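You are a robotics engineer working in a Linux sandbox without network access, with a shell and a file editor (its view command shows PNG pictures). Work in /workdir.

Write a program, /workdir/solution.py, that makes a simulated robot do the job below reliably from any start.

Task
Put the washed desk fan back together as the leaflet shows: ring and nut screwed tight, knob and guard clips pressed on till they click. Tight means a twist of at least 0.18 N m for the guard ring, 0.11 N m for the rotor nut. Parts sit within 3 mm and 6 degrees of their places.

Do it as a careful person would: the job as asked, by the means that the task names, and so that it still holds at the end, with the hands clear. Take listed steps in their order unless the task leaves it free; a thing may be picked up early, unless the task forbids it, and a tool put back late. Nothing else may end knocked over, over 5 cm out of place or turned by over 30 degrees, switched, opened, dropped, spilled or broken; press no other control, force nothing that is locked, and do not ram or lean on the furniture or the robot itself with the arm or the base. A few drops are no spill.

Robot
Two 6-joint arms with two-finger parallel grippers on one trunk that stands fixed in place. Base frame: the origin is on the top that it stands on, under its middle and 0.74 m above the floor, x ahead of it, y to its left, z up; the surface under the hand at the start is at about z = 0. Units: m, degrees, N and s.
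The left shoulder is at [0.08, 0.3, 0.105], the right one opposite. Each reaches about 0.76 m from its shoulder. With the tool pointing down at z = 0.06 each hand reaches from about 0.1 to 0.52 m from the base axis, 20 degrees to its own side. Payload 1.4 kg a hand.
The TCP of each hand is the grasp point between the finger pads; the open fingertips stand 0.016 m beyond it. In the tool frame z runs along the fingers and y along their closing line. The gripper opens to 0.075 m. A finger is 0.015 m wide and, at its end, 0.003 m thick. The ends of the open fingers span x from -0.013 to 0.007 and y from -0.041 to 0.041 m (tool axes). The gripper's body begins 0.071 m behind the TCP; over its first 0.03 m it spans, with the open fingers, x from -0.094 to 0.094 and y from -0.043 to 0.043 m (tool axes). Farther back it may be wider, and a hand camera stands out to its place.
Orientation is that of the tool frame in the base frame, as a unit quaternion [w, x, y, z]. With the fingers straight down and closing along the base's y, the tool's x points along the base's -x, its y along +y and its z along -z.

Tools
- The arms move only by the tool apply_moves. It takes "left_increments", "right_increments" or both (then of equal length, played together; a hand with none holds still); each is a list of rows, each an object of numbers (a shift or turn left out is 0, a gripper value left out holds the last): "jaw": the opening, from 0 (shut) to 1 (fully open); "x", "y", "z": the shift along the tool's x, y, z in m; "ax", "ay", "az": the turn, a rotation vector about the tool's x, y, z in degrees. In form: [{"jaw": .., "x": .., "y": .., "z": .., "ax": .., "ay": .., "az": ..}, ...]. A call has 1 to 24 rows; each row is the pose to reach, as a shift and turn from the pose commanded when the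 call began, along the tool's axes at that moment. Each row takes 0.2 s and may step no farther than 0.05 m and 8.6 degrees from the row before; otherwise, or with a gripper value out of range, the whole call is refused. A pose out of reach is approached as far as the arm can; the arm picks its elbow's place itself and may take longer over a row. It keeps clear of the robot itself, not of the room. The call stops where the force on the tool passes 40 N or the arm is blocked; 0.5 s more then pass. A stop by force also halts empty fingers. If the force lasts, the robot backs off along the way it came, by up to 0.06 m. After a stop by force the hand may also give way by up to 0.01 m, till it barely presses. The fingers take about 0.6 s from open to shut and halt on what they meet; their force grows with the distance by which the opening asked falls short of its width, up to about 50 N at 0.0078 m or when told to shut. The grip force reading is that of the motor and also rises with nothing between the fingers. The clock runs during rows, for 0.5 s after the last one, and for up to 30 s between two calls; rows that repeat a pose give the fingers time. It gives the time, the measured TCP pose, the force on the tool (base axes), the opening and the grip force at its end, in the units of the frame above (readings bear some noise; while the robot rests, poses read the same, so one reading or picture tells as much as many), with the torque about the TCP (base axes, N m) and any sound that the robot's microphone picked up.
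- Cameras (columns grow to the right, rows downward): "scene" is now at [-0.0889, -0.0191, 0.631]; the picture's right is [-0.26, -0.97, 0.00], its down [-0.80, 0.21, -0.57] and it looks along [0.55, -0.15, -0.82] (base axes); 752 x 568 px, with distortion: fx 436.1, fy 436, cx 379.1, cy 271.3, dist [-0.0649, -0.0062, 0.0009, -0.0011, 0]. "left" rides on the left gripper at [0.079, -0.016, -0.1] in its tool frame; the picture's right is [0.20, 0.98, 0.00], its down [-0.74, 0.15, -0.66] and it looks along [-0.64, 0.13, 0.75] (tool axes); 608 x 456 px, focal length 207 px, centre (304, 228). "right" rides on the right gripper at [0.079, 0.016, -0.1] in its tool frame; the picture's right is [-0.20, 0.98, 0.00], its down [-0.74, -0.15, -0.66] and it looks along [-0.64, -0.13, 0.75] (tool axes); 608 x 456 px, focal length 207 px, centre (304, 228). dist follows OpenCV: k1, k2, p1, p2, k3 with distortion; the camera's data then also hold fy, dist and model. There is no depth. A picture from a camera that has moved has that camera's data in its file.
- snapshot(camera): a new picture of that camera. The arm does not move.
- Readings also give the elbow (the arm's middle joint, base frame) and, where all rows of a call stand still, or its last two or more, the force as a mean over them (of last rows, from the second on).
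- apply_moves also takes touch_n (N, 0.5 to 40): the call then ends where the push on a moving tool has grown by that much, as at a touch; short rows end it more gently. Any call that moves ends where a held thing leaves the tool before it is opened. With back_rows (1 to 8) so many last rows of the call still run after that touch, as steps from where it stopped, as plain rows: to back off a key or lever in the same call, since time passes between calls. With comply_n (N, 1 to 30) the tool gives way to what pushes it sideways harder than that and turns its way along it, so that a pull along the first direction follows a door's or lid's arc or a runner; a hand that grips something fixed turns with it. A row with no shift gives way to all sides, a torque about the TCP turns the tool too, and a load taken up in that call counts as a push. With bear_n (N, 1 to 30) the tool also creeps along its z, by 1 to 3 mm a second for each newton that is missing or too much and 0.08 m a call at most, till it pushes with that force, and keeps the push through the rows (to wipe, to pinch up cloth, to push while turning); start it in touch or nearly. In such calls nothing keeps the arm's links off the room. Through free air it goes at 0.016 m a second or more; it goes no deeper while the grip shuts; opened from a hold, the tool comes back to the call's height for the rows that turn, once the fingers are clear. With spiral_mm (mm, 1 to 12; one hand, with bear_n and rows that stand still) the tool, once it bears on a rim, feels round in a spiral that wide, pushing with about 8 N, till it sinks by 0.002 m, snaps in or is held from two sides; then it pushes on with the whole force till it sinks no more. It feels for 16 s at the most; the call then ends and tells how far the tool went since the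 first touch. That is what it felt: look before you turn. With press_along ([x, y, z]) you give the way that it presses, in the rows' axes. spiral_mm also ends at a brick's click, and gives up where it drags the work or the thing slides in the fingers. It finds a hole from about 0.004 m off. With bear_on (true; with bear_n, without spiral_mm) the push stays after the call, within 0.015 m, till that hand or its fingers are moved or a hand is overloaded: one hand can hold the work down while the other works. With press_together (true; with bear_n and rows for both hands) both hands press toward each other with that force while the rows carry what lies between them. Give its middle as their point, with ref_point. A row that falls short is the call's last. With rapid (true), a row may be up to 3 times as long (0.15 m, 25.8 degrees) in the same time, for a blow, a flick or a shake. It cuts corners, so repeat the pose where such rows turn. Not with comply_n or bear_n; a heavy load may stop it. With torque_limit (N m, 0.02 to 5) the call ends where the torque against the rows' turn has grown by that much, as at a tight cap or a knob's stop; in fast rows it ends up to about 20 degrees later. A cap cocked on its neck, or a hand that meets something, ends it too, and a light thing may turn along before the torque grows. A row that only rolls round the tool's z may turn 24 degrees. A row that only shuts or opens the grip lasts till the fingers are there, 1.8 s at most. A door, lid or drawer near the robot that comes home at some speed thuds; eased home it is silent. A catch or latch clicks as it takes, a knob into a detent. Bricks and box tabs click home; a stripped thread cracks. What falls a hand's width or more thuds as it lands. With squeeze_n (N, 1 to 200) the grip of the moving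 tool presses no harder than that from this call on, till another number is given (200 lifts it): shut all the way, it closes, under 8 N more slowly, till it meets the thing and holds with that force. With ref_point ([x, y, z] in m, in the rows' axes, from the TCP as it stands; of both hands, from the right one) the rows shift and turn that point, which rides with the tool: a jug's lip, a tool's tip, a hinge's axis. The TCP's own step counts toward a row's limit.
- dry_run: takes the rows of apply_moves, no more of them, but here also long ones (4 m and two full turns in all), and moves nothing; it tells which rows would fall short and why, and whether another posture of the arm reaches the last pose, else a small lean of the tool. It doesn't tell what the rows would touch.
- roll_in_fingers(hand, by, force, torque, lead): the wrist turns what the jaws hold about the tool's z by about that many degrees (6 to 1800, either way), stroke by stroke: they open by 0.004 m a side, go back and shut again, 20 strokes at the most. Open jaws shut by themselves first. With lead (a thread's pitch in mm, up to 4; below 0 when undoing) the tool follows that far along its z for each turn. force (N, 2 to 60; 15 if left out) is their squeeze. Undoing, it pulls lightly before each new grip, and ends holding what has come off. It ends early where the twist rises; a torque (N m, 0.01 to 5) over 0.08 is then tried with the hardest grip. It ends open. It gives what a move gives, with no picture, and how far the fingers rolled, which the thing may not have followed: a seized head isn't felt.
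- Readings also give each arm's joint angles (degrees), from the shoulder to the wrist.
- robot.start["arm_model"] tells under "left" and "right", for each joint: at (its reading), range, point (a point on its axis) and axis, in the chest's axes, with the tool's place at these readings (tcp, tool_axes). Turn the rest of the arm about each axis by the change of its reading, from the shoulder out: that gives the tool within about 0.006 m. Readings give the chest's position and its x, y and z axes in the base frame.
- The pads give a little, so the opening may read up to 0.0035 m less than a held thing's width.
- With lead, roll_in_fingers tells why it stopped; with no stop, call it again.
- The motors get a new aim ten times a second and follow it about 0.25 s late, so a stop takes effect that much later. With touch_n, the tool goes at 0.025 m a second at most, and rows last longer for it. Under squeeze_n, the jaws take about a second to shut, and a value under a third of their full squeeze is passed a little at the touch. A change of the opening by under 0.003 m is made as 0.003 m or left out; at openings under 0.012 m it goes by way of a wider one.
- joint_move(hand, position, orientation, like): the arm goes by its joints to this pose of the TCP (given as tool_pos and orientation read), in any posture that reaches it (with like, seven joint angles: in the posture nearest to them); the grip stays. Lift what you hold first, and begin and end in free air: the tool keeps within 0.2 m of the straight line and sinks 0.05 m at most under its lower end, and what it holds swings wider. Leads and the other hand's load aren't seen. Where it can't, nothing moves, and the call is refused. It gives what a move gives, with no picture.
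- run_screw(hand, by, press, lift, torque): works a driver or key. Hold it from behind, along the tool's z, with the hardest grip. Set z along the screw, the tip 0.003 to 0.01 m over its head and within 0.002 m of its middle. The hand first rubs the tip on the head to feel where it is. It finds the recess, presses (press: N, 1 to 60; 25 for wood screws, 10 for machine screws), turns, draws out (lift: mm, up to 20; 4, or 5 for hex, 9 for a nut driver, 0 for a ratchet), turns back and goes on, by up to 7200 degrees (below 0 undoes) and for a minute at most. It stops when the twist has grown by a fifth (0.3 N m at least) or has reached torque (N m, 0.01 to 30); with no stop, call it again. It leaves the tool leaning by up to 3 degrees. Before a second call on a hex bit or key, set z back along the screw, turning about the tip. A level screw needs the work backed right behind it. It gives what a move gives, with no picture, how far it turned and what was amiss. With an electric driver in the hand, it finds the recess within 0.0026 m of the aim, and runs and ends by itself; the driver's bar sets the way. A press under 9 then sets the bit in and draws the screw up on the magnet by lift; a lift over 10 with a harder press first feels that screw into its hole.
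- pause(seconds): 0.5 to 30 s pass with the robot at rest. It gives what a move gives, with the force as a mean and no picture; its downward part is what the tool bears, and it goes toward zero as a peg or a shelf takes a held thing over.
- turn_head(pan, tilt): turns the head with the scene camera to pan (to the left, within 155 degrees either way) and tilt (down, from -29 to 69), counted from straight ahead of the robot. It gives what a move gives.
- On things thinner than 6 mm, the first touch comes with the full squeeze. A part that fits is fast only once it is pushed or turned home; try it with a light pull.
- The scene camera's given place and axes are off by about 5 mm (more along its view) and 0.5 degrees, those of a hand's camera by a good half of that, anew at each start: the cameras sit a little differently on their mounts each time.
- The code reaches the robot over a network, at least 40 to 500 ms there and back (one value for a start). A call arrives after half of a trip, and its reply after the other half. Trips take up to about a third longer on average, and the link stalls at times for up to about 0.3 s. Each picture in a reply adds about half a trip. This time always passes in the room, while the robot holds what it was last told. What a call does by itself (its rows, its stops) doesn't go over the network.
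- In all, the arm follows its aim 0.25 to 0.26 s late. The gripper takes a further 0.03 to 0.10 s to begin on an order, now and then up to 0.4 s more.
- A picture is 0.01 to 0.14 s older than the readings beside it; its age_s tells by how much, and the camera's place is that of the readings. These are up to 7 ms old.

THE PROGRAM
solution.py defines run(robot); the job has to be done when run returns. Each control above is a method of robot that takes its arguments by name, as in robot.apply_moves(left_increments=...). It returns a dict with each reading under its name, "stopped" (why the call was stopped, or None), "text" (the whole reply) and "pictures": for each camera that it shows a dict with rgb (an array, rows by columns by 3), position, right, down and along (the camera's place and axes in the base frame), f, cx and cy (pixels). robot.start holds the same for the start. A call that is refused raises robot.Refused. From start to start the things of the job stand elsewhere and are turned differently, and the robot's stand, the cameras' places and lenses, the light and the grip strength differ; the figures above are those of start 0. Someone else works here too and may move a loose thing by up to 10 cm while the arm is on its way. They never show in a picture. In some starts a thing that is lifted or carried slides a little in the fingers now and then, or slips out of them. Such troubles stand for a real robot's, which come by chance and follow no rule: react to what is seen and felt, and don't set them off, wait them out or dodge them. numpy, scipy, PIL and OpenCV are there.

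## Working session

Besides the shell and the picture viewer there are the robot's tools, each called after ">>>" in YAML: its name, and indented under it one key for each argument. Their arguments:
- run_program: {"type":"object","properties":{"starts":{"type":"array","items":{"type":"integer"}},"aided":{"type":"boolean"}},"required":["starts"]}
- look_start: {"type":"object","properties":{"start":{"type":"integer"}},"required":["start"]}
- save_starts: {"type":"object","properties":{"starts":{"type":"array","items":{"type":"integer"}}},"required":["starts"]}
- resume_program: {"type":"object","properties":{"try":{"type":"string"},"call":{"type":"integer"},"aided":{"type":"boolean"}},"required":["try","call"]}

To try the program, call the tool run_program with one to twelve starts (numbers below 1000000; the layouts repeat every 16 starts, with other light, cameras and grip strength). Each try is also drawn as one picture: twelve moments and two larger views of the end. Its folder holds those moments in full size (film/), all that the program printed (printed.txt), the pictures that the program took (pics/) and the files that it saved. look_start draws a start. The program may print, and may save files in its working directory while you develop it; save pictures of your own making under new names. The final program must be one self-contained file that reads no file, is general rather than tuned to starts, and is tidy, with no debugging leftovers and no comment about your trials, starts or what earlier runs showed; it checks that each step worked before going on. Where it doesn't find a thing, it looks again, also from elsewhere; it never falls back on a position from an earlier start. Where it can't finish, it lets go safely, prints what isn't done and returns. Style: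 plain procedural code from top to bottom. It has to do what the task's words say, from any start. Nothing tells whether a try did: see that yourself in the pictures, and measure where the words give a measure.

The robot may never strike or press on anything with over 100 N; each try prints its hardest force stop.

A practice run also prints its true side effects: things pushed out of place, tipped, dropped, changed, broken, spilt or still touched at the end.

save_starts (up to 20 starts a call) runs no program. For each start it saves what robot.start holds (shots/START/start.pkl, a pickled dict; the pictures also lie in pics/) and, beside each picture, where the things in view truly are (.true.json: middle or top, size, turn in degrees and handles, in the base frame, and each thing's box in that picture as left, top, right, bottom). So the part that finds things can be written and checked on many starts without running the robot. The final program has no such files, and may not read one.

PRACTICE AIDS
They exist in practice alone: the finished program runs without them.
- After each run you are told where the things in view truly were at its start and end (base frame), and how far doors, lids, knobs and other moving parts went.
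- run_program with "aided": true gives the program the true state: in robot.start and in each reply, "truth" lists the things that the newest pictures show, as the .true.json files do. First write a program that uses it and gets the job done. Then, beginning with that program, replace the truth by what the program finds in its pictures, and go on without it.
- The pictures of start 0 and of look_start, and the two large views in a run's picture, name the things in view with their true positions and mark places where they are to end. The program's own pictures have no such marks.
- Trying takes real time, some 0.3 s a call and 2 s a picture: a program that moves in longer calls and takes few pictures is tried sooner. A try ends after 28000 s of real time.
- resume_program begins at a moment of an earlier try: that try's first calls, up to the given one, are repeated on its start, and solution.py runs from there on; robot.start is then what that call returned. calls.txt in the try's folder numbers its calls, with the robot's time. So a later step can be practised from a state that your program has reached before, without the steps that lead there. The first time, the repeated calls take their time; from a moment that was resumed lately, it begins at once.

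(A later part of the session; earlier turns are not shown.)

```bash
cd /workdir && wc -l src/*.py && cat src/a_geometry.py src/b_motion.py
```

```text
   236 src/a_geometry.py
   173 src/b_motion.py
   188 src/c_cameras.py
   144 src/d_shapes.py
   218 src/e_fitting.py
   174 src/f_planning.py
   233 src/g_survey.py
   417 src/h_handling.py
   348 src/i_assembly.py
   105 src/j_main.py
  2236 total
"""Puts the washed desk fan back together in the order of its leaflet."""
import math

import cv2
import numpy as np
from scipy import ndimage, sparse
from scipy.linalg import block_diag
from scipy.sparse.csgraph import connected_components
from scipy.spatial import ConvexHull
from scipy.spatial.transform import Rotation

HANDS = ('left', 'right')
UP = np.array([0., 0., 1.])
MM = 0.001
DEG = math.pi / 180
FULL_GAP = 0.075
NOW = {}    # the robot, its newest readings and what it has heard
ARM = {}    # per hand: joint model, calibration, command, load
WORLD = []  # the fan's body and its loose parts, where they were last seen
FITTED = []  # the parts that are on the body
FLOOR = dict(heaps=np.zeros((0, 4)), rims=np.zeros((0, 4)), back=0.5, side=dict(left=0.49, right=0.49))    # the table
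STAND = dict(pose=np.eye(4), head=np.eye(4))    # the robot's stand on the table; the head camera's mount


# ---------------------------------------------------------------- geometry
# A pose is a 4 x 4 matrix. Angles are in radians unless a name says otherwise.

def skew(v):
    return np.array([[0, -v[2], v[1]], [v[2], 0, -v[0]], [-v[1], v[0], 0]], float)


def rot(v):
    angle = math.sqrt(v[0] * v[0] + v[1] * v[1] + v[2] * v[2])
    k = skew(v)
    if angle < 1e-9:
        return np.eye(3) + k
    return np.eye(3) + math.sin(angle) / angle * k + (1 - math.cos(angle)) / angle ** 2 * k @ k


def rotvec(r):
    v = np.array([r[2, 1] - r[1, 2], r[0, 2] - r[2, 0], r[1, 0] - r[0, 1]]) / 2
    sin, cos = math.sqrt(v @ v), (r[0, 0] + r[1, 1] + r[2, 2] - 1) / 2
    if cos < -0.95:
        return Rotation.from_matrix(r).as_rotvec()
    return v if sin < 1e-9 else v * math.atan2(sin, cos) / sin


def pose(position=(0, 0, 0), rotation=None):
    t = np.eye(4)
    t[:3, 3] = position
    if rotation is not None:
        t[:3, :3] = rotation
    return t


def upright(position, yaw=0.):
    return pose(position, rot(UP * yaw))


def inv(t):
    return pose(-t[:3, :3].T @ t[:3, 3], t[:3, :3].T)


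def apply(t, points):
    return np.asarray(points, float) @ t[:3, :3].T + t[:3, 3]


def nudged(t, step):
    """The pose shifted by step[:3] and turned about its own origin by step[3:]."""
    return pose(t[:3, 3] + step[:3], rot(step[3:]) @ t[:3, :3])


def raised(t, height):
    return pose(t[:3, 3] + UP * height, t[:3, :3])


def gap(a, b):
    """The step that takes pose a to pose b."""
    return np.concatenate([b[:3, 3] - a[:3, 3], rotvec(b[:3, :3] @ a[:3, :3].T)])


def norm(v):
    return float(np.linalg.norm(v))


def wrap(angle, period=2 * math.pi):
    return (angle + period / 2) % period - period / 2


def yaw_of(t):
    return math.atan2(t[1, 0] - t[0, 1], t[0, 0] + t[1, 1])


def lean_of(t):
    return math.acos(max(-1., min(1., t[2, 2])))


def orthonormal(columns):
    u, _, vt = np.linalg.svd(np.array(columns, float).T)
    return u @ vt


def hand_axes(heading, tilt):
    """Tool axes with a level closing line, the fingers leaning from straight down toward the heading."""
    return rot(UP * heading) @ rot([0, -tilt, 0]) @ np.diag([-1., 1., -1.])


def heading_of(tool):
    return math.atan2(-tool[0, 1], tool[1, 1])


def tilt_of(tool):
    return math.atan2(-tool[2, 0], -tool[2, 2])


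# -------------------------------------------------------------- kinematics
# The joint readings come from the motors. The links stand off them by an offset that is
# calibrated at each start, and bend a little under load.

JOINTS = [0, 1, 3, 4, 5, 6]
BEND = np.array([0.04, 0.04, 0.07, 0.12, 0.6, 0.3]) * DEG    # per N m
PLAY = np.array([0.1, 0., 0., 0.03, 0.06, 0.03]) * DEG


def set_up_arm(hand, start):
    model = start['arm_model'][hand]
    chest = np.array(start['chest position'])
    axes = np.array(model['axis'])[JOINTS]
    arm = ARM[hand] = dict(
        at=np.radians(model['at'])[JOINTS], range=np.radians(model['range'])[JOINTS],
        point=np.array(model['point'])[JOINTS] + chest, axis=axes / np.linalg.norm(axes, axis=1)[:, None],
        tool=pose(model['tcp'] + chest, orthonormal(model['tool_axes'])),
        offset=np.zeros(6), shift=np.zeros(3), mount=np.eye(4), slack=np.zeros(6), load=None,
        sag=np.array([0., -0.15, 0.1, -0.1, 0., 0.]) * DEG, drag=np.array([0.22, 0.5, 0.27, 0.33, 0.32, 0.27]) * DEG)
    arm['k'] = np.array([skew(a) for a in arm['axis']])
    arm['kk'] = arm['k'] @ arm['k']
    arm['camera'] = inv(arm['tool']) @ given_pose(start['pictures'][hand])
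    arm['aim'] = arm['q'] = arm['at'].copy()


def given_pose(picture):
    return pose(picture['position'], orthonormal([picture['right'], picture['down'], picture['along']]))


def chain(hand, q):
    """Tool pose, joint points and joint axes for these link angles."""
    arm = ARM[hand]
    d = (q - arm['at'])[:, None, None]
    turns = np.eye(3) + np.sin(d) * arm['k'] + (1 - np.cos(d)) * arm['kk']
    r, t = np.eye(3), np.zeros(3)
    points, axes = np.empty((6, 3)), np.empty((6, 3))
    for i in range(6):
        points[i], axes[i] = r @ arm['point'][i] + t, r @ arm['axis'][i]
        r = r @ turns[i]
        t = points[i] - r @ arm['point'][i]
    return pose(t, r) @ arm['tool'], points, axes


def levers(point, points, axes):
    """Jacobian of a frame at this point."""
    d, a = (point - points).T, axes.T
    return np.array([a[1] * d[2] - a[2] * d[1], a[2] * d[0] - a[0] * d[2], a[0] * d[1] - a[1] * d[0], *a])


def jacobian(hand, q):
    tool, points, axes = chain(hand, q)
    return levers(tool[:3, 3], points, axes)


def weight_torques(tool, points, axes):
    centres = np.array([points[0], (points[1] + points[2]) / 2, (points[2] + points[3]) / 2, points[4], points[5],
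                        apply(tool, [-0.035, 0, -0.095])])
    weights = 9.8 * np.array([0, 1.2, 0.9, 0.45, 0.4, 0.6])
    beyond = np.cumsum((weights[:, None] * centres)[::-1], 0)[::-1] - np.cumsum(weights[::-1])[::-1, None] * points
    return axes[:, 1] * beyond[:, 0] - axes[:, 0] * beyond[:, 1]


def link_angles(hand, q, slack=0.):
    return q + ARM[hand]['offset'] + BEND * weight_torques(*chain(hand, q)) + slack


def footing(hand):
    return STAND['pose'] @ pose(ARM[hand]['shift'])


def true_tool(hand, q, slack=0.):
    return footing(hand) @ chain(hand, link_angles(hand, q, slack))[0]


def solve_chain(hand, target, q):
    for _ in range(25):
        tool, points, axes = chain(hand, q)
        error = gap(tool, target)
        if np.abs(error).max() < 2e-5:
            return q
        j = levers(tool[:3, 3], points, axes)
        step = np.linalg.solve(j.T @ j + 1e-5 * np.eye(6), j.T @ error)
        q = q + step * min(1., 0.5 / np.abs(step).max())
    return None


def motor_angles(hand, target, near=None):
    """Motor angles that truly bring the tool to this pose, or None."""
    arm = ARM[hand]
    target = inv(footing(hand)) @ target
    if near is None:
        near = np.array([bearing(hand, target[:3, 3]) * arm['axis'][0, 2], 0.35, 1.4, 1., math.pi / 2, 0.])
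    links = solve_chain(hand, target, near)
    if links is None:
        return None
    return 2 * (links - arm['offset']) + arm['offset'] - link_angles(hand, links - arm['offset'])


def margin(hand, q):
    """How far the joints are from their ends, and the hand's camera from the upper arm."""
    if q is None:
        return -1.
    ends, folded = ARM[hand]['range'], 1.
    if q[2] > 110 * DEG:
        tool, points, _ = chain(hand, q)
        apart = np.linalg.norm(np.linspace(points[1], points[2], 7) - apply(tool, ARM[hand]['camera'][:3, 3]), axis=1)
        folded = (apart - np.array([75, 66, 58, 58, 58, 58, 58]) * MM).min() / 0.08
    return float(min((q - ends[:, 0]).min(), (ends[:, 1] - q).min(), q[2] - 18 * DEG, folded))


def bearing(hand, point):
    d = np.asarray(point)[:2] - ARM[hand]['point'][0, :2]
    return math.atan2(d[1], d[0])


def reach(hand, point):
    return norm(np.asarray(point)[:2] - ARM[hand]['point'][0, :2])


def around(hand, angle, radius, height):
    return np.append(ARM[hand]['point'][0, :2] + radius * np.array([math.cos(angle), math.sin(angle)]), height)


# ------------------------------------------------------------------ motion
# Each joint is a spring with friction. Aims are set beyond the wanted angles by what the
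# friction takes, and by what is needed for a push.

STIFF = np.array([80., 80., 80., 10., 10., 10.])    # N m per radian
SCATTER = 0.16 * DEG                                # how exactly a joint can be put


def need(condition, trouble):
    if not condition:
        raise RuntimeError(trouble)


def call(name, **arguments):
    reply = getattr(NOW['robot'], name)(**arguments)
    if 'left_tool_pos' in reply:
        take_readings(reply)
    NOW['heard'] += reply['text'].partition('heard:')[2].partition('\n')[0]
    return reply


def take_readings(reply):
    NOW['reply'] = reply
    for hand in HANDS:
        arm = ARM[hand]
        w, x, y, z = reply[hand + '_orientation']
        read = pose(reply[hand + '_tool_pos'], Rotation.from_quat([x, y, z, w]).as_matrix())
        q = np.radians(reply[hand + '_joint angles'])[JOINTS]
        tool, points, axes = chain(hand, q)
        weight = np.array([1 / 1e-4] * 3 + [1 / 8e-4] * 3)
        j = levers(tool[:3, 3], points, axes) * weight[:, None]
        q = q + np.linalg.solve(j.T @ j + np.eye(6) / 6e-4 ** 2, j.T @ (gap(tool, read) * weight))
        moved = np.abs(q - arm['q']) > 0.08 * DEG
        arm['slack'] = np.clip(arm['slack'] - (q - arm['q']) * moved, -PLAY, PLAY)
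        arm['q'] = q


def tool_now(hand):
    return true_tool(hand, ARM[hand]['q'], ARM[hand]['slack'])


def rows_for(hand, aims, jaw):
    start = chain(hand, ARM[hand]['aim'])[0]
    rows = []
    for q in aims:
        t = inv(start) @ chain(hand, q)[0]
        values = np.concatenate([t[:3, 3], np.degrees(rotvec(t[:3, :3]))])
        rows.append(dict(zip(('x', 'y', 'z', 'ax', 'ay', 'az'), map(float, values))))
        if jaw is not None:
            rows[-1]['jaw'] = float(min(1., max(0., jaw)))
    return rows


def play(hand, aims, jaw=None, **options):
    """Sends a hand through these joint aims. Tells whether it ran without a stop."""
    arm = ARM[hand]
    path = [arm['aim']]
    for q in aims:
        step = gap(chain(hand, path[-1])[0], chain(hand, q)[0])
        path += list(np.linspace(path[-1], q, 2 + int(max(norm(step[:3]) / 0.046, norm(step[3:]) / (7.9 * DEG))))[1:])
    for first in range(1, len(path), 24):
        piece = path[first:first + 24]
        reply = call('apply_moves', **{hand + '_increments': rows_for(hand, piece, jaw)}, **options)
        if reply['stopped'] or 'out of reach' in reply['text']:
            arm['aim'] = arm['q']
            if not reply['stopped']:
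                call('joint_move', hand=hand, position=reply[hand + '_tool_pos'], orientation=reply[hand + '_orientation'],
                     like=reply[hand + '_joint angles'])
            return False
        arm['aim'] = piece[-1]
    return True


def drive(hand, path, pushes=None, learn=False, **options):
    """Takes the motors through these angles. Pushes: a force and a torque at the TCP for each of them."""
    arm = ARM[hand]
    aims, held, way = [], arm['q'], np.zeros(6)
    for k, q in enumerate(path):
        moving = np.abs(q - held) > 0.06 * DEG
        way, held = np.where(moving, np.sign(q - held), way), np.where(moving, q, held)
        aims.append(q + arm['sag'] + way * arm['drag'])
        if pushes is not None:
            aims[-1] += jacobian(hand, q).T @ pushes[k] / STIFF
    done = play(hand, aims, **options)
    if done and learn:
        miss = np.clip(path[-1] - arm['q'], -0.6 * DEG, 0.6 * DEG) * np.abs(way)
        arm['sag'] = arm['sag'] + 0.45 * miss
        arm['drag'] = np.clip(arm['drag'] + 0.15 * miss * way, 0.1 * DEG, 1.2 * DEG)
    return done


def paced(hand, corners, stride):
    """Motor angles along these corners, a row's length apart, that start and end gently."""
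    fine = np.vstack([np.linspace(a, b, 5)[1:] for a, b in zip(corners, corners[1:])])
    fine = np.vstack([corners[0], fine])
    tools = [chain(hand, q)[0] for q in fine]
    steps = [gap(a, b) for a, b in zip(tools, tools[1:])]
    way = np.cumsum([0] + [max(norm(s[:3]) / stride, norm(s[3:]) / min(6.5 * DEG, 5 * stride), 1e-6) for s in steps])
    last = min(1., way[-1])
    main = np.linspace(0, way[-1] - 0.6 * last, math.ceil(way[-1] - 0.6 * last) + 1)
    stops = np.concatenate([[0.35 * main[1]], main[1:], way[-1] - last * np.array([0.3, 0.12, 0.035, 0])])
    return list(np.array([np.interp(stops, way, angles) for angles in fine.T]).T)


def line(hand, target):
    """Motor angles along the straight line to this pose, or None."""
    corners = [ARM[hand]['q']]
    start = true_tool(hand, corners[0])
    step = gap(start, target)
    count = math.ceil(max(norm(step[:3]) / 0.015, norm(step[3:]) / (10 * DEG), 1))
    for k in range(1, count + 1):
        corners.append(motor_angles(hand, nudged(start, step * k / count), corners[-1]))
        if margin(hand, corners[-1]) < min(0.7 * DEG, margin(hand, corners[0])):
            return None
    return corners


def glide(hand, target, stride=0.012, learn=True):
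    corners = line(hand, target)
    return corners is not None and drive(hand, paced(hand, corners, stride), learn=learn)


def dip_way(hand, point):
    """How this point of the tool moves for each metre that the shoulder alone lowers it, and the angles for that."""
    tool, points, axes = chain(hand, link_angles(hand, ARM[hand]['q']))
    lever = footing(hand)[:3, :3] @ levers(apply(tool, point), points, axes)[:3, 1]
    return lever / -lever[2], np.eye(6)[1] / -lever[2]


def dip(hand, point, depth):
    """Lowers or lifts the hand by the shoulder alone: the other joints stick, so the path is exact."""
    q, step = ARM[hand]['q'], depth * dip_way(hand, point)[1]
    return drive(hand, [q + step * f for f in np.linspace(0, 1, 3 + int(abs(depth) / 0.002))[1:]] + [q + step])


def settle(hand, target, point, across=0.5 * MM, up=1.2 * MM, turn=1. * DEG, hover=0., tries=7):
    """Brings this point of the tool to its place in the target pose, moving only the joints that help.

    With hover it ends that much higher, from where a dip leads to the place."""
    weight = np.diag(1 / np.array([across, across, up, turn, turn, turn]))
    if hover:
        way, angles = dip_way(hand, point)
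        weight[:2, 2] = way[:2] / across
        target = nudged(target, -hover * jacobian(hand, ARM[hand]['q']) @ angles)
    for attempt in range(tries + 1):
        q = ARM[hand]['q']
        error = weight @ gap(tool_now(hand) @ pose(point), target @ pose(point))
        if max(norm(error[:2]), abs(error[2]), norm(error[3:])) < 1 or attempt == tries:
            return norm(error[:2]) < 2
        tool, points, axes = chain(hand, link_angles(hand, q))
        j = weight @ levers(apply(tool, point), points, axes)
        choices = []
        for subset in range(1, 64):
            used = j * [(subset >> i) & 1 for i in range(6)]
            step = np.linalg.solve(used.T @ used + np.eye(6) / (20 * DEG) ** 2, used.T @ error)
            choices.append((norm(error - used @ step) ** 2 + norm(used * SCATTER) ** 2, subset, step))
        step = min(choices)[2]
        step = np.where(np.abs(step) > 1e-9, np.sign(step) * np.maximum(np.abs(step), 0.07 * DEG), 0)
        wanted = np.clip(q + step, *(ARM[hand]['range'] + [0.5 * DEG, -0.5 * DEG]).T)
        if not drive(hand, [q + (wanted - q) * f for f in (0.5, 0.85, 1)], learn=True):
            return False


def set_jaw(hand, opening):
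    """Opens or shuts the fingers; returns the gap between them."""
    play(hand, [ARM[hand]['aim']] * 2, opening / FULL_GAP)
    return finger_gap(hand)


def finger_gap(hand):
    return NOW['reply'][hand + '_finger_gap']
```

```bash
cd /workdir && cat src/c_cameras.py src/d_shapes.py
```

```text
# ----------------------------------------------------------------- cameras

def make_view(name, picture):
    view = dict(name=name, rgb=picture['rgb'], given=given_pose(picture), clock=NOW['reply']['clock'],
                f=np.array([picture['f'], picture.get('fy', picture['f'])]),
                centre=np.array([picture['cx'], picture['cy']]), dist=np.array(picture.get('dist', np.zeros(5))),
                arms={h: (ARM[h]['q'].copy(), ARM[h]['slack'].copy(), NOW['reply'][h + '_finger_gap']) for h in HANDS})
    view['pose'] = modelled_pose(view)
    return view


def look(name):
    return make_view(name, call('snapshot', camera=name)['pictures'][name])


def modelled_pose(view):
    """Where the camera truly was, by the calibration."""
    name = view['name']
    if name == 'scene':
        return STAND['pose'] @ view['given'] @ STAND['head']
    q, slack, _ = view['arms'][name]
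    return true_tool(name, q, slack) @ ARM[name]['camera'] @ ARM[name]['mount']


def to_pixels(view, local):
    """Pixels of points given in the camera's frame."""
    xy = local[..., :2] / np.maximum(local[..., 2:], 1e-3)
    if view['name'] == 'scene':
        k1, k2, p1, p2, k3 = view['dist']
        x, y = xy[..., 0], xy[..., 1]
        r2 = np.minimum(x * x + y * y, 2.)
        scale = 1 + r2 * (k1 + r2 * (k2 + r2 * k3))
        xy = np.stack([x * scale + 2 * p1 * x * y + p2 * (r2 + 2 * x * x),
                       y * scale + p1 * (r2 + 2 * y * y) + 2 * p2 * x * y], -1)
    return xy * view['f'] + view['centre'] - 0.5


def project(view, points):
    return to_pixels(view, apply(inv(view['pose']), points))


def sample(image, pixels):
    pixels = np.asarray(pixels, np.float32)
    return cv2.remap(image, pixels[..., 0], pixels[..., 1], cv2.INTER_LINEAR, borderMode=cv2.BORDER_REPLICATE)


def inside(view, pixels, border=2):
    height, width = view['rgb'].shape[:2]
    return np.all((pixels > border) & (pixels < np.array([width, height]) - 1 - border), -1)


# ------------------------------------------------------------- calibration
# Marks on the room, seen from several postures, give the joint offsets and the camera mounts.

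def find_marks(view):
    """Finds features in the picture as turned to face straight ahead, where they look alike from all postures."""
    facing = orthonormal([[0, -1, 0], [-0.34, 0, -0.94], [0.94, 0, -0.34]])
    focal, centre = (420., [500, 60]) if view['name'] == 'scene' else (300., [560, 330])
    turn = view['pose'][:3, :3].T @ facing
    grid = np.stack([*np.meshgrid(np.arange(1120.), np.arange(800.)), np.ones((800, 1120))], -1)
    grid[..., :2] = (grid[..., :2] - centre) / focal
    local = grid @ turn.T
    pixels = to_pixels(view, local).astype(np.float32)
    grey = cv2.cvtColor(view['rgb'], cv2.COLOR_RGB2GRAY)
    free = np.ones_like(grey)
    if view['name'] != 'scene':
        free[175:] = cv2.erode(np.uint8(cv2.blur(grey, (7, 7)) > 0.5 * np.median(grey)), np.ones((13, 13)))[175:]
        free[275:, 125:485] = 0
    mask = np.uint8(inside(view, pixels, 4) & (local[..., 2] > 0.3 * np.linalg.norm(local, axis=-1))) * sample(free, pixels)
    turned = cv2.remap(grey, pixels[..., 0], pixels[..., 1], cv2.INTER_CUBIC)
    sift = cv2.SIFT_create(1500, contrastThreshold=0.025, enable_precise_upscale=True)
    points, view['looks'] = sift.detectAndCompute(turned, mask)
    local = np.array([[(k.pt[0] - centre[0]) / focal, (k.pt[1] - centre[1]) / focal, 1] for k in points]).reshape(-1, 3) @ turn.T
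    view['marks'] = local[:, :2] / local[:, 2:]
    view['matches'] = {}


def match_marks(a, b):
    if min(len(a['marks']), len(b['marks'])) < 20:
        return np.zeros((0, 2), int)
    pairs = np.array([(m.queryIdx, m.trainIdx) for m, n in cv2.BFMatcher().knnMatch(a['looks'], b['looks'], k=2)
                      if m.distance < 0.72 * n.distance], int).reshape(-1, 2)
    if len(pairs) < 15:
        return pairs[:0]
    _, fits = cv2.findEssentialMat(a['marks'][pairs[:, 0]], b['marks'][pairs[:, 1]], np.eye(3), cv2.RANSAC, 0.999, 0.005)
    return pairs[fits.ravel() > 0] if fits is not None and fits.sum() >= 15 else pairs[:0]


def mark_tracks(views):
    """For each sighting of a mark that three or more views share: the view, the mark and where it was seen."""
    first = np.cumsum([0] + [len(v['marks']) for v in views])
    links = []
    for i, a in enumerate(views):
        nearest = sorted(range(i), key=lambda k: norm(gap(a['pose'], views[k]['pose']) * ([1] * 3 + [0.1] * 3)))
        for k in nearest[:6] + nearest[6::3]:
            if k not in a['matches']:
                a['matches'][k] = match_marks(a, views[k])
        links += [pairs + [first[i], first[k]] for k, pairs in a['matches'].items()]
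    links = np.vstack(links)
    _, mark = connected_components(sparse.coo_matrix((np.ones(len(links)), links.T), (first[-1],) * 2), directed=False)
    seer = np.repeat(np.arange(len(views)), np.diff(first))
    count = np.bincount(mark)
    keep = ((count >= 3) & (np.bincount(np.unique(np.c_[mark, seer], axis=0)[:, 0]) >= 0.85 * count))[mark]
    return seer[keep], np.unique(mark[keep], return_inverse=True)[1], np.vstack([v['marks'] for v in views])[keep]


def sum_by(index, values, count):
    picker = sparse.csr_matrix((np.ones(len(index)), (index, np.arange(len(index)))), (count, len(index)))
    return (picker @ values.reshape(len(index), -1)).reshape(count, *values.shape[1:])


def calibration_values():
    mount = lambda t: gap(np.eye(4), t)
    return np.concatenate([np.concatenate([mount(ARM[h]['mount']), ARM[h]['offset'], ARM[h]['shift']]) for h in HANDS]
                          + [mount(STAND['head'])])


def set_calibration(values):
    for hand, v in zip(HANDS, values[:30].reshape(2, 15)):
        ARM[hand].update(mount=nudged(np.eye(4), v[:6]), offset=v[6:12], shift=v[12:])
    STAND['head'] = nudged(np.eye(4), values[30:])


def calibration_levers(view):
    """How the view's modelled pose changes with each calibration value."""
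    j = np.zeros((6, 36))
    first = 30 if view['name'] == 'scene' else 15 * HANDS.index(view['name'])
    t = modelled_pose(view)
    j[:3, first:first + 3] = j[3:, first + 3:first + 6] = t[:3, :3]
    if view['name'] != 'scene':
        _, points, axes = chain(view['name'], link_angles(view['name'], view['arms'][view['name']][0]))
        j[:, first + 6:first + 12] = levers(t[:3, 3], apply(footing(view['name']), points), axes)
        j[:3, first + 12:first + 15] = np.eye(3)
    return j


def calibrate(views):
    """Bundle adjustment of marks, views and calibration. Returns how many sightings fit in each view."""
    for view in views:
        if 'marks' not in view:
            find_marks(view)
    seer, mark, seen = mark_tracks(views)
    n_views, n_marks = len(views), mark.max() + 1
    poses = np.array([modelled_pose(v) for v in views])
    focal = np.array([v['f'][0] for v in views])[seer, None]
    d = np.einsum('nij,nj->ni', poses[seer, :3, :3], np.c_[seen, np.ones(len(seen))])
    across = np.eye(3) - d[:, :, None] * d[:, None] / (d * d).sum(1)[:, None, None]
    guess = poses[seer, :3, 3] + 0.5 * d
    marks = np.linalg.solve(sum_by(mark, across + 0.002 * np.eye(3), n_marks),
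                            sum_by(mark, across @ poses[seer, :3, 3:] + 0.002 * guess[..., None], n_marks))[..., 0]
    doubt = np.array(2 * ([3 * MM] * 3 + [0.25 * DEG] * 3 + [4 * DEG] * 6 + [8 * MM, 4 * MM, 1.5 * MM])
                     + [5 * MM] * 3 + [0.5 * DEG] * 3)
    wobble = np.array([0.35 * MM] * 3 + [0.07 * DEG] * 3)
    for turn in range(22):
        arms = marks[mark] - poses[seer, :3, 3]
        local = np.einsum('nji,nj->ni', poses[seer, :3, :3], arms)
        depth = np.maximum(local[:, 2:], 0.02)
        miss = (seen - local[:, :2] / depth) * focal
        size, scale = np.linalg.norm(miss, axis=1), max(0.4, 25 * 0.7 ** turn)
        weight = ((local[:, 2] > 0.04) * (size < max(3., 20 * scale)) / (1 + (size / scale) ** 2) / scale ** 2)[:, None, None]
        lens = np.concatenate([np.broadcast_to(np.eye(2), (len(seen), 2, 2)), (-local[:, :2] / depth)[..., None]], 2)
        by_mark = lens * (focal / depth)[..., None] @ poses[seer, :3, :3].transpose(0, 2, 1)
        by_view = np.concatenate([-by_mark, np.cross(by_mark, arms[:, None])], 2)
        mark_t, view_t = weight * by_mark.transpose(0, 2, 1), weight * by_view.transpose(0, 2, 1)
        spread = np.linalg.inv(sum_by(mark, mark_t @ by_mark, n_marks) + 30 * np.eye(3))
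        pull = sum_by(mark, mark_t @ miss[..., None], n_marks)
        ties = sum_by(mark * n_views + seer, view_t @ by_mark, n_marks * n_views).reshape(n_marks, -1, 3)
        h, g = np.zeros((6 * n_views + 36,) * 2), np.zeros(6 * n_views + 36)
        h[:-36, :-36] -= np.tensordot(ties @ spread, ties, ([0, 2], [0, 2]))
        g[:-36] = sum_by(seer, view_t @ miss[..., None], n_views).ravel() - (ties @ spread @ pull).sum(0).ravel()
        for k, block in enumerate(sum_by(seer, view_t @ by_view, n_views)):
            h[6 * k:6 * k + 6, 6 * k:6 * k + 6] += block
            j = np.zeros((6, len(g)))
            j[:, 6 * k:6 * k + 6], j[:, -36:] = np.eye(6), -calibration_levers(views[k])
            j /= wobble[:, None]
            h += j.T @ j
            g += j.T @ (gap(poses[k], modelled_pose(views[k])) / wobble)
        h[-36:, -36:] += np.diag(doubt ** -2.)
        g[-36:] -= calibration_values() / doubt ** 2
        step = np.linalg.solve(h, g)
        marks += (spread @ (pull - ties.transpose(0, 2, 1) @ step[:-36, None]))[..., 0]
        poses = np.array([nudged(t, s) for t, s in zip(poses, step[:-36].reshape(-1, 6))])
        set_calibration(calibration_values() + step[-36:])
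    for view, t in zip(views, poses):
        view['pose'] = t
    return np.bincount(seer, size < 1., n_views)


# ------------------------------------------------------------------ shapes
# A shape is made of convex solids, sharp edges and wires. Its origin is the middle of its
# underside; the body's lies under the motor, with x toward the knob. Sizes are given in mm.

def circle(radius, centre=(0, 0), count=0):
    angles = np.linspace(0, 2 * math.pi, count or int(np.clip(3 * radius, 24, 128)), endpoint=False)
    return np.c_[np.cos(angles), np.sin(angles)] * radius + centre


def square(half, count=12):
    side = np.c_[np.full(count, half), np.linspace(-half, half, count + 2)[1:-1]]
    return np.vstack([side @ rot(UP * k * math.pi / 2)[:2, :2].T for k in range(4)])


def corners(x0, x1, half, yaw=0.):
    return np.array([[x0, -half], [x1, -half], [x1, half], [x0, half]]) @ rot(UP * yaw)[:2, :2].T


def at_height(outline, z):
    return np.c_[outline, np.full(len(outline), z)] * MM


def solid(colour, points):
    planes = ConvexHull(points).equations
    return dict(colour=colour, points=points, planes=planes[np.unique(planes.round(4), axis=0, return_index=True)[1]],
                centre=points.mean(0), radius=np.linalg.norm(points - points.mean(0), axis=1).max())


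def slab(colour, outline, z0, z1):
    return solid(colour, np.vstack([at_height(outline, z0), at_height(outline, z1)]))


def lathe(colour, profile, centre=(0, 0)):
    count = len(circle(max(r for r, _ in profile)))
    return solid(colour, np.vstack([at_height(circle(r, centre, count), z) for r, z in profile]))


def edge(outline, z, side=1, face=1):
    """Where a level face (up 1, down -1) meets a wall (outer 1, inner -1): points, tangents and both normals."""
    points = at_height(outline, z)
    ahead, behind = np.roll(points, -1, 0) - points, points - np.roll(points, 1, 0)
    straight = np.abs(np.linalg.norm(ahead, axis=1) - np.linalg.norm(behind, axis=1)) < 1e-6
    along = (ahead + behind) / np.linalg.norm(ahead + behind, axis=1)[:, None]
    return np.stack([points, along, side * np.cross(along, UP), np.tile(face * UP, (len(points), 1))], 1)[straight]


def hoop(radius, z):
    return edge(circle(radius), z)[:, :2]


def spokes(inner, outer, count):
    """Thirty-two wires between two (radius, height) places."""
    profile = np.linspace(inner, outer, count) * MM
    points = np.c_[profile[:, 0], np.zeros(count), profile[:, 1]]
    one = np.stack([points, np.tile((points[-1] - points[0]) / norm(points[-1] - points[0]), (count, 1))], 1)
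    return np.vstack([one @ rot(UP * (k + 0.5) * math.pi / 16).T for k in range(32)])


def shape(solids, edges, posts, wires=(), folds=0):
    """Posts: x, y, radius and top of what to keep clear of. Folds: in how many turns it looks the same; 0 for any."""
    return dict(solids=solids, edges=np.vstack(edges), posts=np.array(posts, float) * MM,
                wires=np.vstack([np.zeros((0, 2, 3)), *wires]), folds=folds)


def plain(form, within=0.):
    """The shape as a mere obstacle, but for what lies within this distance of its axis."""
    solids = [s if norm(s['centre'][:2]) < within else dict(s, colour=None) for s in form['solids']]
    return dict(form, solids=solids, edges=form['edges'][:None if within else 0])


def joined(form, part, place):
    """A shape with another one added at this place."""
    moved = lambda rows: np.concatenate([apply(place, rows[:, :1]), rows[:, 1:] @ place[:3, :3].T], 1)
    tops = apply(place, part['posts'][:, [0, 1, 3]])
    return dict(solids=form['solids'] + [solid(s['colour'], apply(place, s['points'])) for s in part['solids']],
                edges=np.vstack([form['edges'], moved(part['edges'])]), wires=form['wires'],
                posts=np.vstack([form['posts'], np.c_[tops[:, :2], part['posts'][:, 2], tops[:, 2]]]), folds=1)


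def base_outline(inset):
    return np.vstack([circle(r - inset, (x, s * y), 48) for s in (1, -1) for x, y, r in ((104.3, 20, 33.5), (-33.7, 34, 36.6))])


def blade(yaw):
    face = np.array([(16, -6.6, 4.7), (34, -18.4, 4.4), (46, -22.7, 4.5), (59.3, -19.4, 4.7), (72.7, -3, 4), (71.2, 18, 10.4),
                    (62, 39, 18), (50, 43.2, 18), (40.7, 40.5, 19.4), (32, 30, 19.3), (16, 4.4, 18.2)]) * MM
    return solid('green', np.vstack([face, face - UP * 1.5 * MM]) @ rot(UP * yaw).T)


def rim(z0, z1):
    return [slab(None, corners(85.3, 89.6, 17, k * math.pi / 8), z0 + 0.5, z1 - 0.5) for k in range(16)]


KNOB_PIN = np.array([112.5, 0.])
LUGS = [math.pi / 4 + k * math.pi / 2 for k in range(4)]
PINS = [101 * np.array([math.cos(a), math.sin(a)]) for a in LUGS]
SHAPES = {
    'body': shape(
        [solid('green', np.vstack([at_height(base_outline(i), z) for i, z in ((0, 4), (0, 16), (1.2, 18.8), (4, 20))])),
         lathe('green', [(23, 37), (33.6, 49), (36, 59), (36, 105)]),
         *[slab(None, corners(-13, 13, 5) + (0, y), 20, 82) for y in (-45, 45)],
         *[slab(None, corners(-12, 12, 12) + (0, y), 57, 82) for y in (-46, 46)],
         slab('cream', corners(-15, 15, 15), 105, 108.7), lathe('cream', [(13, 108.7), (13, 119.3), (12, 121)]),
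         lathe('steel', [(6.3, 121), (6.3, 126.2)]), lathe('steel', [(3.9, 126.2), (3.9, 166.6), (2.7, 168)]),
         lathe('steel', [(3, 20), (3, 30), (1.6, 31.3)], KNOB_PIN)],
        [edge(circle(36), 105), edge(square(15), 108.7), edge(circle(6.3), 126.2)],
        [(-34, 34, 38, 20), (-34, -34, 38, 20), (20, 0, 68, 20), (60, 0, 61, 20), (104, 20, 35, 20), (104, -20, 35, 20),
         (0, 0, 37, 105), (0, 46, 17, 82), (0, -46, 17, 82), (0, 0, 21, 109), (0, 0, 13, 121), (0, 0, 6, 168),
         (*KNOB_PIN, 3, 31)], folds=1),
    'knob': shape([lathe('cream', [(13.1, 0), (13.1, 14.1), (10.5, 16)])], [edge(circle(13.1), 14.1)], [(0, 0, 13, 16)]),
    'rear guard': shape(
        [part for a, pin in zip(LUGS, PINS) for part in
         (slab('cream', corners(89, 109, 7.8, a), 43, 48), lathe('cream', [(3, 48), (3, 60.6), (1.6, 62)], pin),
          slab(None, corners(15.7, 27.5, 27.5, a - math.pi / 4), 0.3, 3.7))] + rim(42, 48),
        [edge(square(28, 16), 4), edge(square(15.2), 4, -1), edge(square(15.2), 0, -1, -1),
         edge(circle(91), 48), edge(circle(84.5), 48, -1), edge(circle(91), 42, 1, -1), edge(circle(84.5), 42, -1, -1)],
        [(0, 0, 85, 4), *[(*p, 12, 15) for p in circle(70, count=24)], *[(*p, 5, 48) for p in circle(86.5, count=48)],
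         *[(*pin, 9, 48) for pin in PINS], *[(*pin, 3, 62) for pin in PINS]],
        [spokes((42, 5.9), (77, 13.7), 6), spokes((81, 16), (84.4, 35), 4), hoop(81, 12.5)], folds=4),
    'ring': shape([lathe('orange', [(21.7, 0), (21.7, 12)])], [edge(circle(21.8), 12), edge(circle(13.1), 12, -1)],
                  [(0, 0, 22, 12)]),
    'rotor': shape([lathe('green', [(18, 0), (18, 30)]), *[blade(k * math.pi / 2) for k in range(4)]],
                   [edge(circle(18), 30), edge(circle(4.1), 30, -1)], [(0, 0, 76, 21), (0, 0, 18, 30)], folds=4),
    'nut': shape([lathe('orange', [(14, 0), (14, 14.5), (12, 17.7), (5.3, 20)])], [edge(circle(14), 14.5)],
                 [(0, 0, 14, 20)]),
    'front guard': shape(
        [lathe('green', [(22, 33), (22, 46), (20.3, 48)]), *[lathe(None, [(8.6, 0), (8.6, 4)], pin) for pin in PINS]]
        + rim(0, 6),
        [edge(circle(22), 46), edge(circle(91), 6), edge(circle(84.5), 6, -1), edge(circle(91), 0, 1, -1),
         *[edge(circle(r, pin), 4, side) for pin in PINS for r, side in ((8.7, 1), (3.2, -1))]],
        [(0, 0, 91, 7), (0, 0, 82, 25), (0, 0, 55, 30), (0, 0, 40, 33), (0, 0, 22, 48), *[(*pin, 9, 4) for pin in PINS]],
        [spokes((32, 31.3), (77, 23.9), 7), spokes((87.5, 11), (82.8, 18), 2), hoop(80, 23.8)], folds=4),
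    'clip': shape([lathe('green', [(7.1, 0), (7.1, 13.5), (5, 15)])], [edge(circle(7.1), 13.5)], [(0, 0, 7.5, 15)]),
}


def gripper_solids(opening):
    """The fingers and the palm in the tool frame, a little oversize, for what they hide."""
    inner = [(-7, -1, 17.5), (7.5, -1, 17.5), (-46, -1, -26), (-70, -1, -60), (10.5, -1, -68)]
    outer = [(-7, 4.5, 17.5), (7.5, 4.5, 17.5), (-46, 16, -26), (-70, 22, -68), (10.5, 22, -68)]
    finger = np.array(inner + outer) * MM + [0, opening / 2, 0]
    return [solid(None, finger), solid(None, finger * [1, -1, 1]), slab(None, corners(-100, 11, 52), -105, -57)]
```

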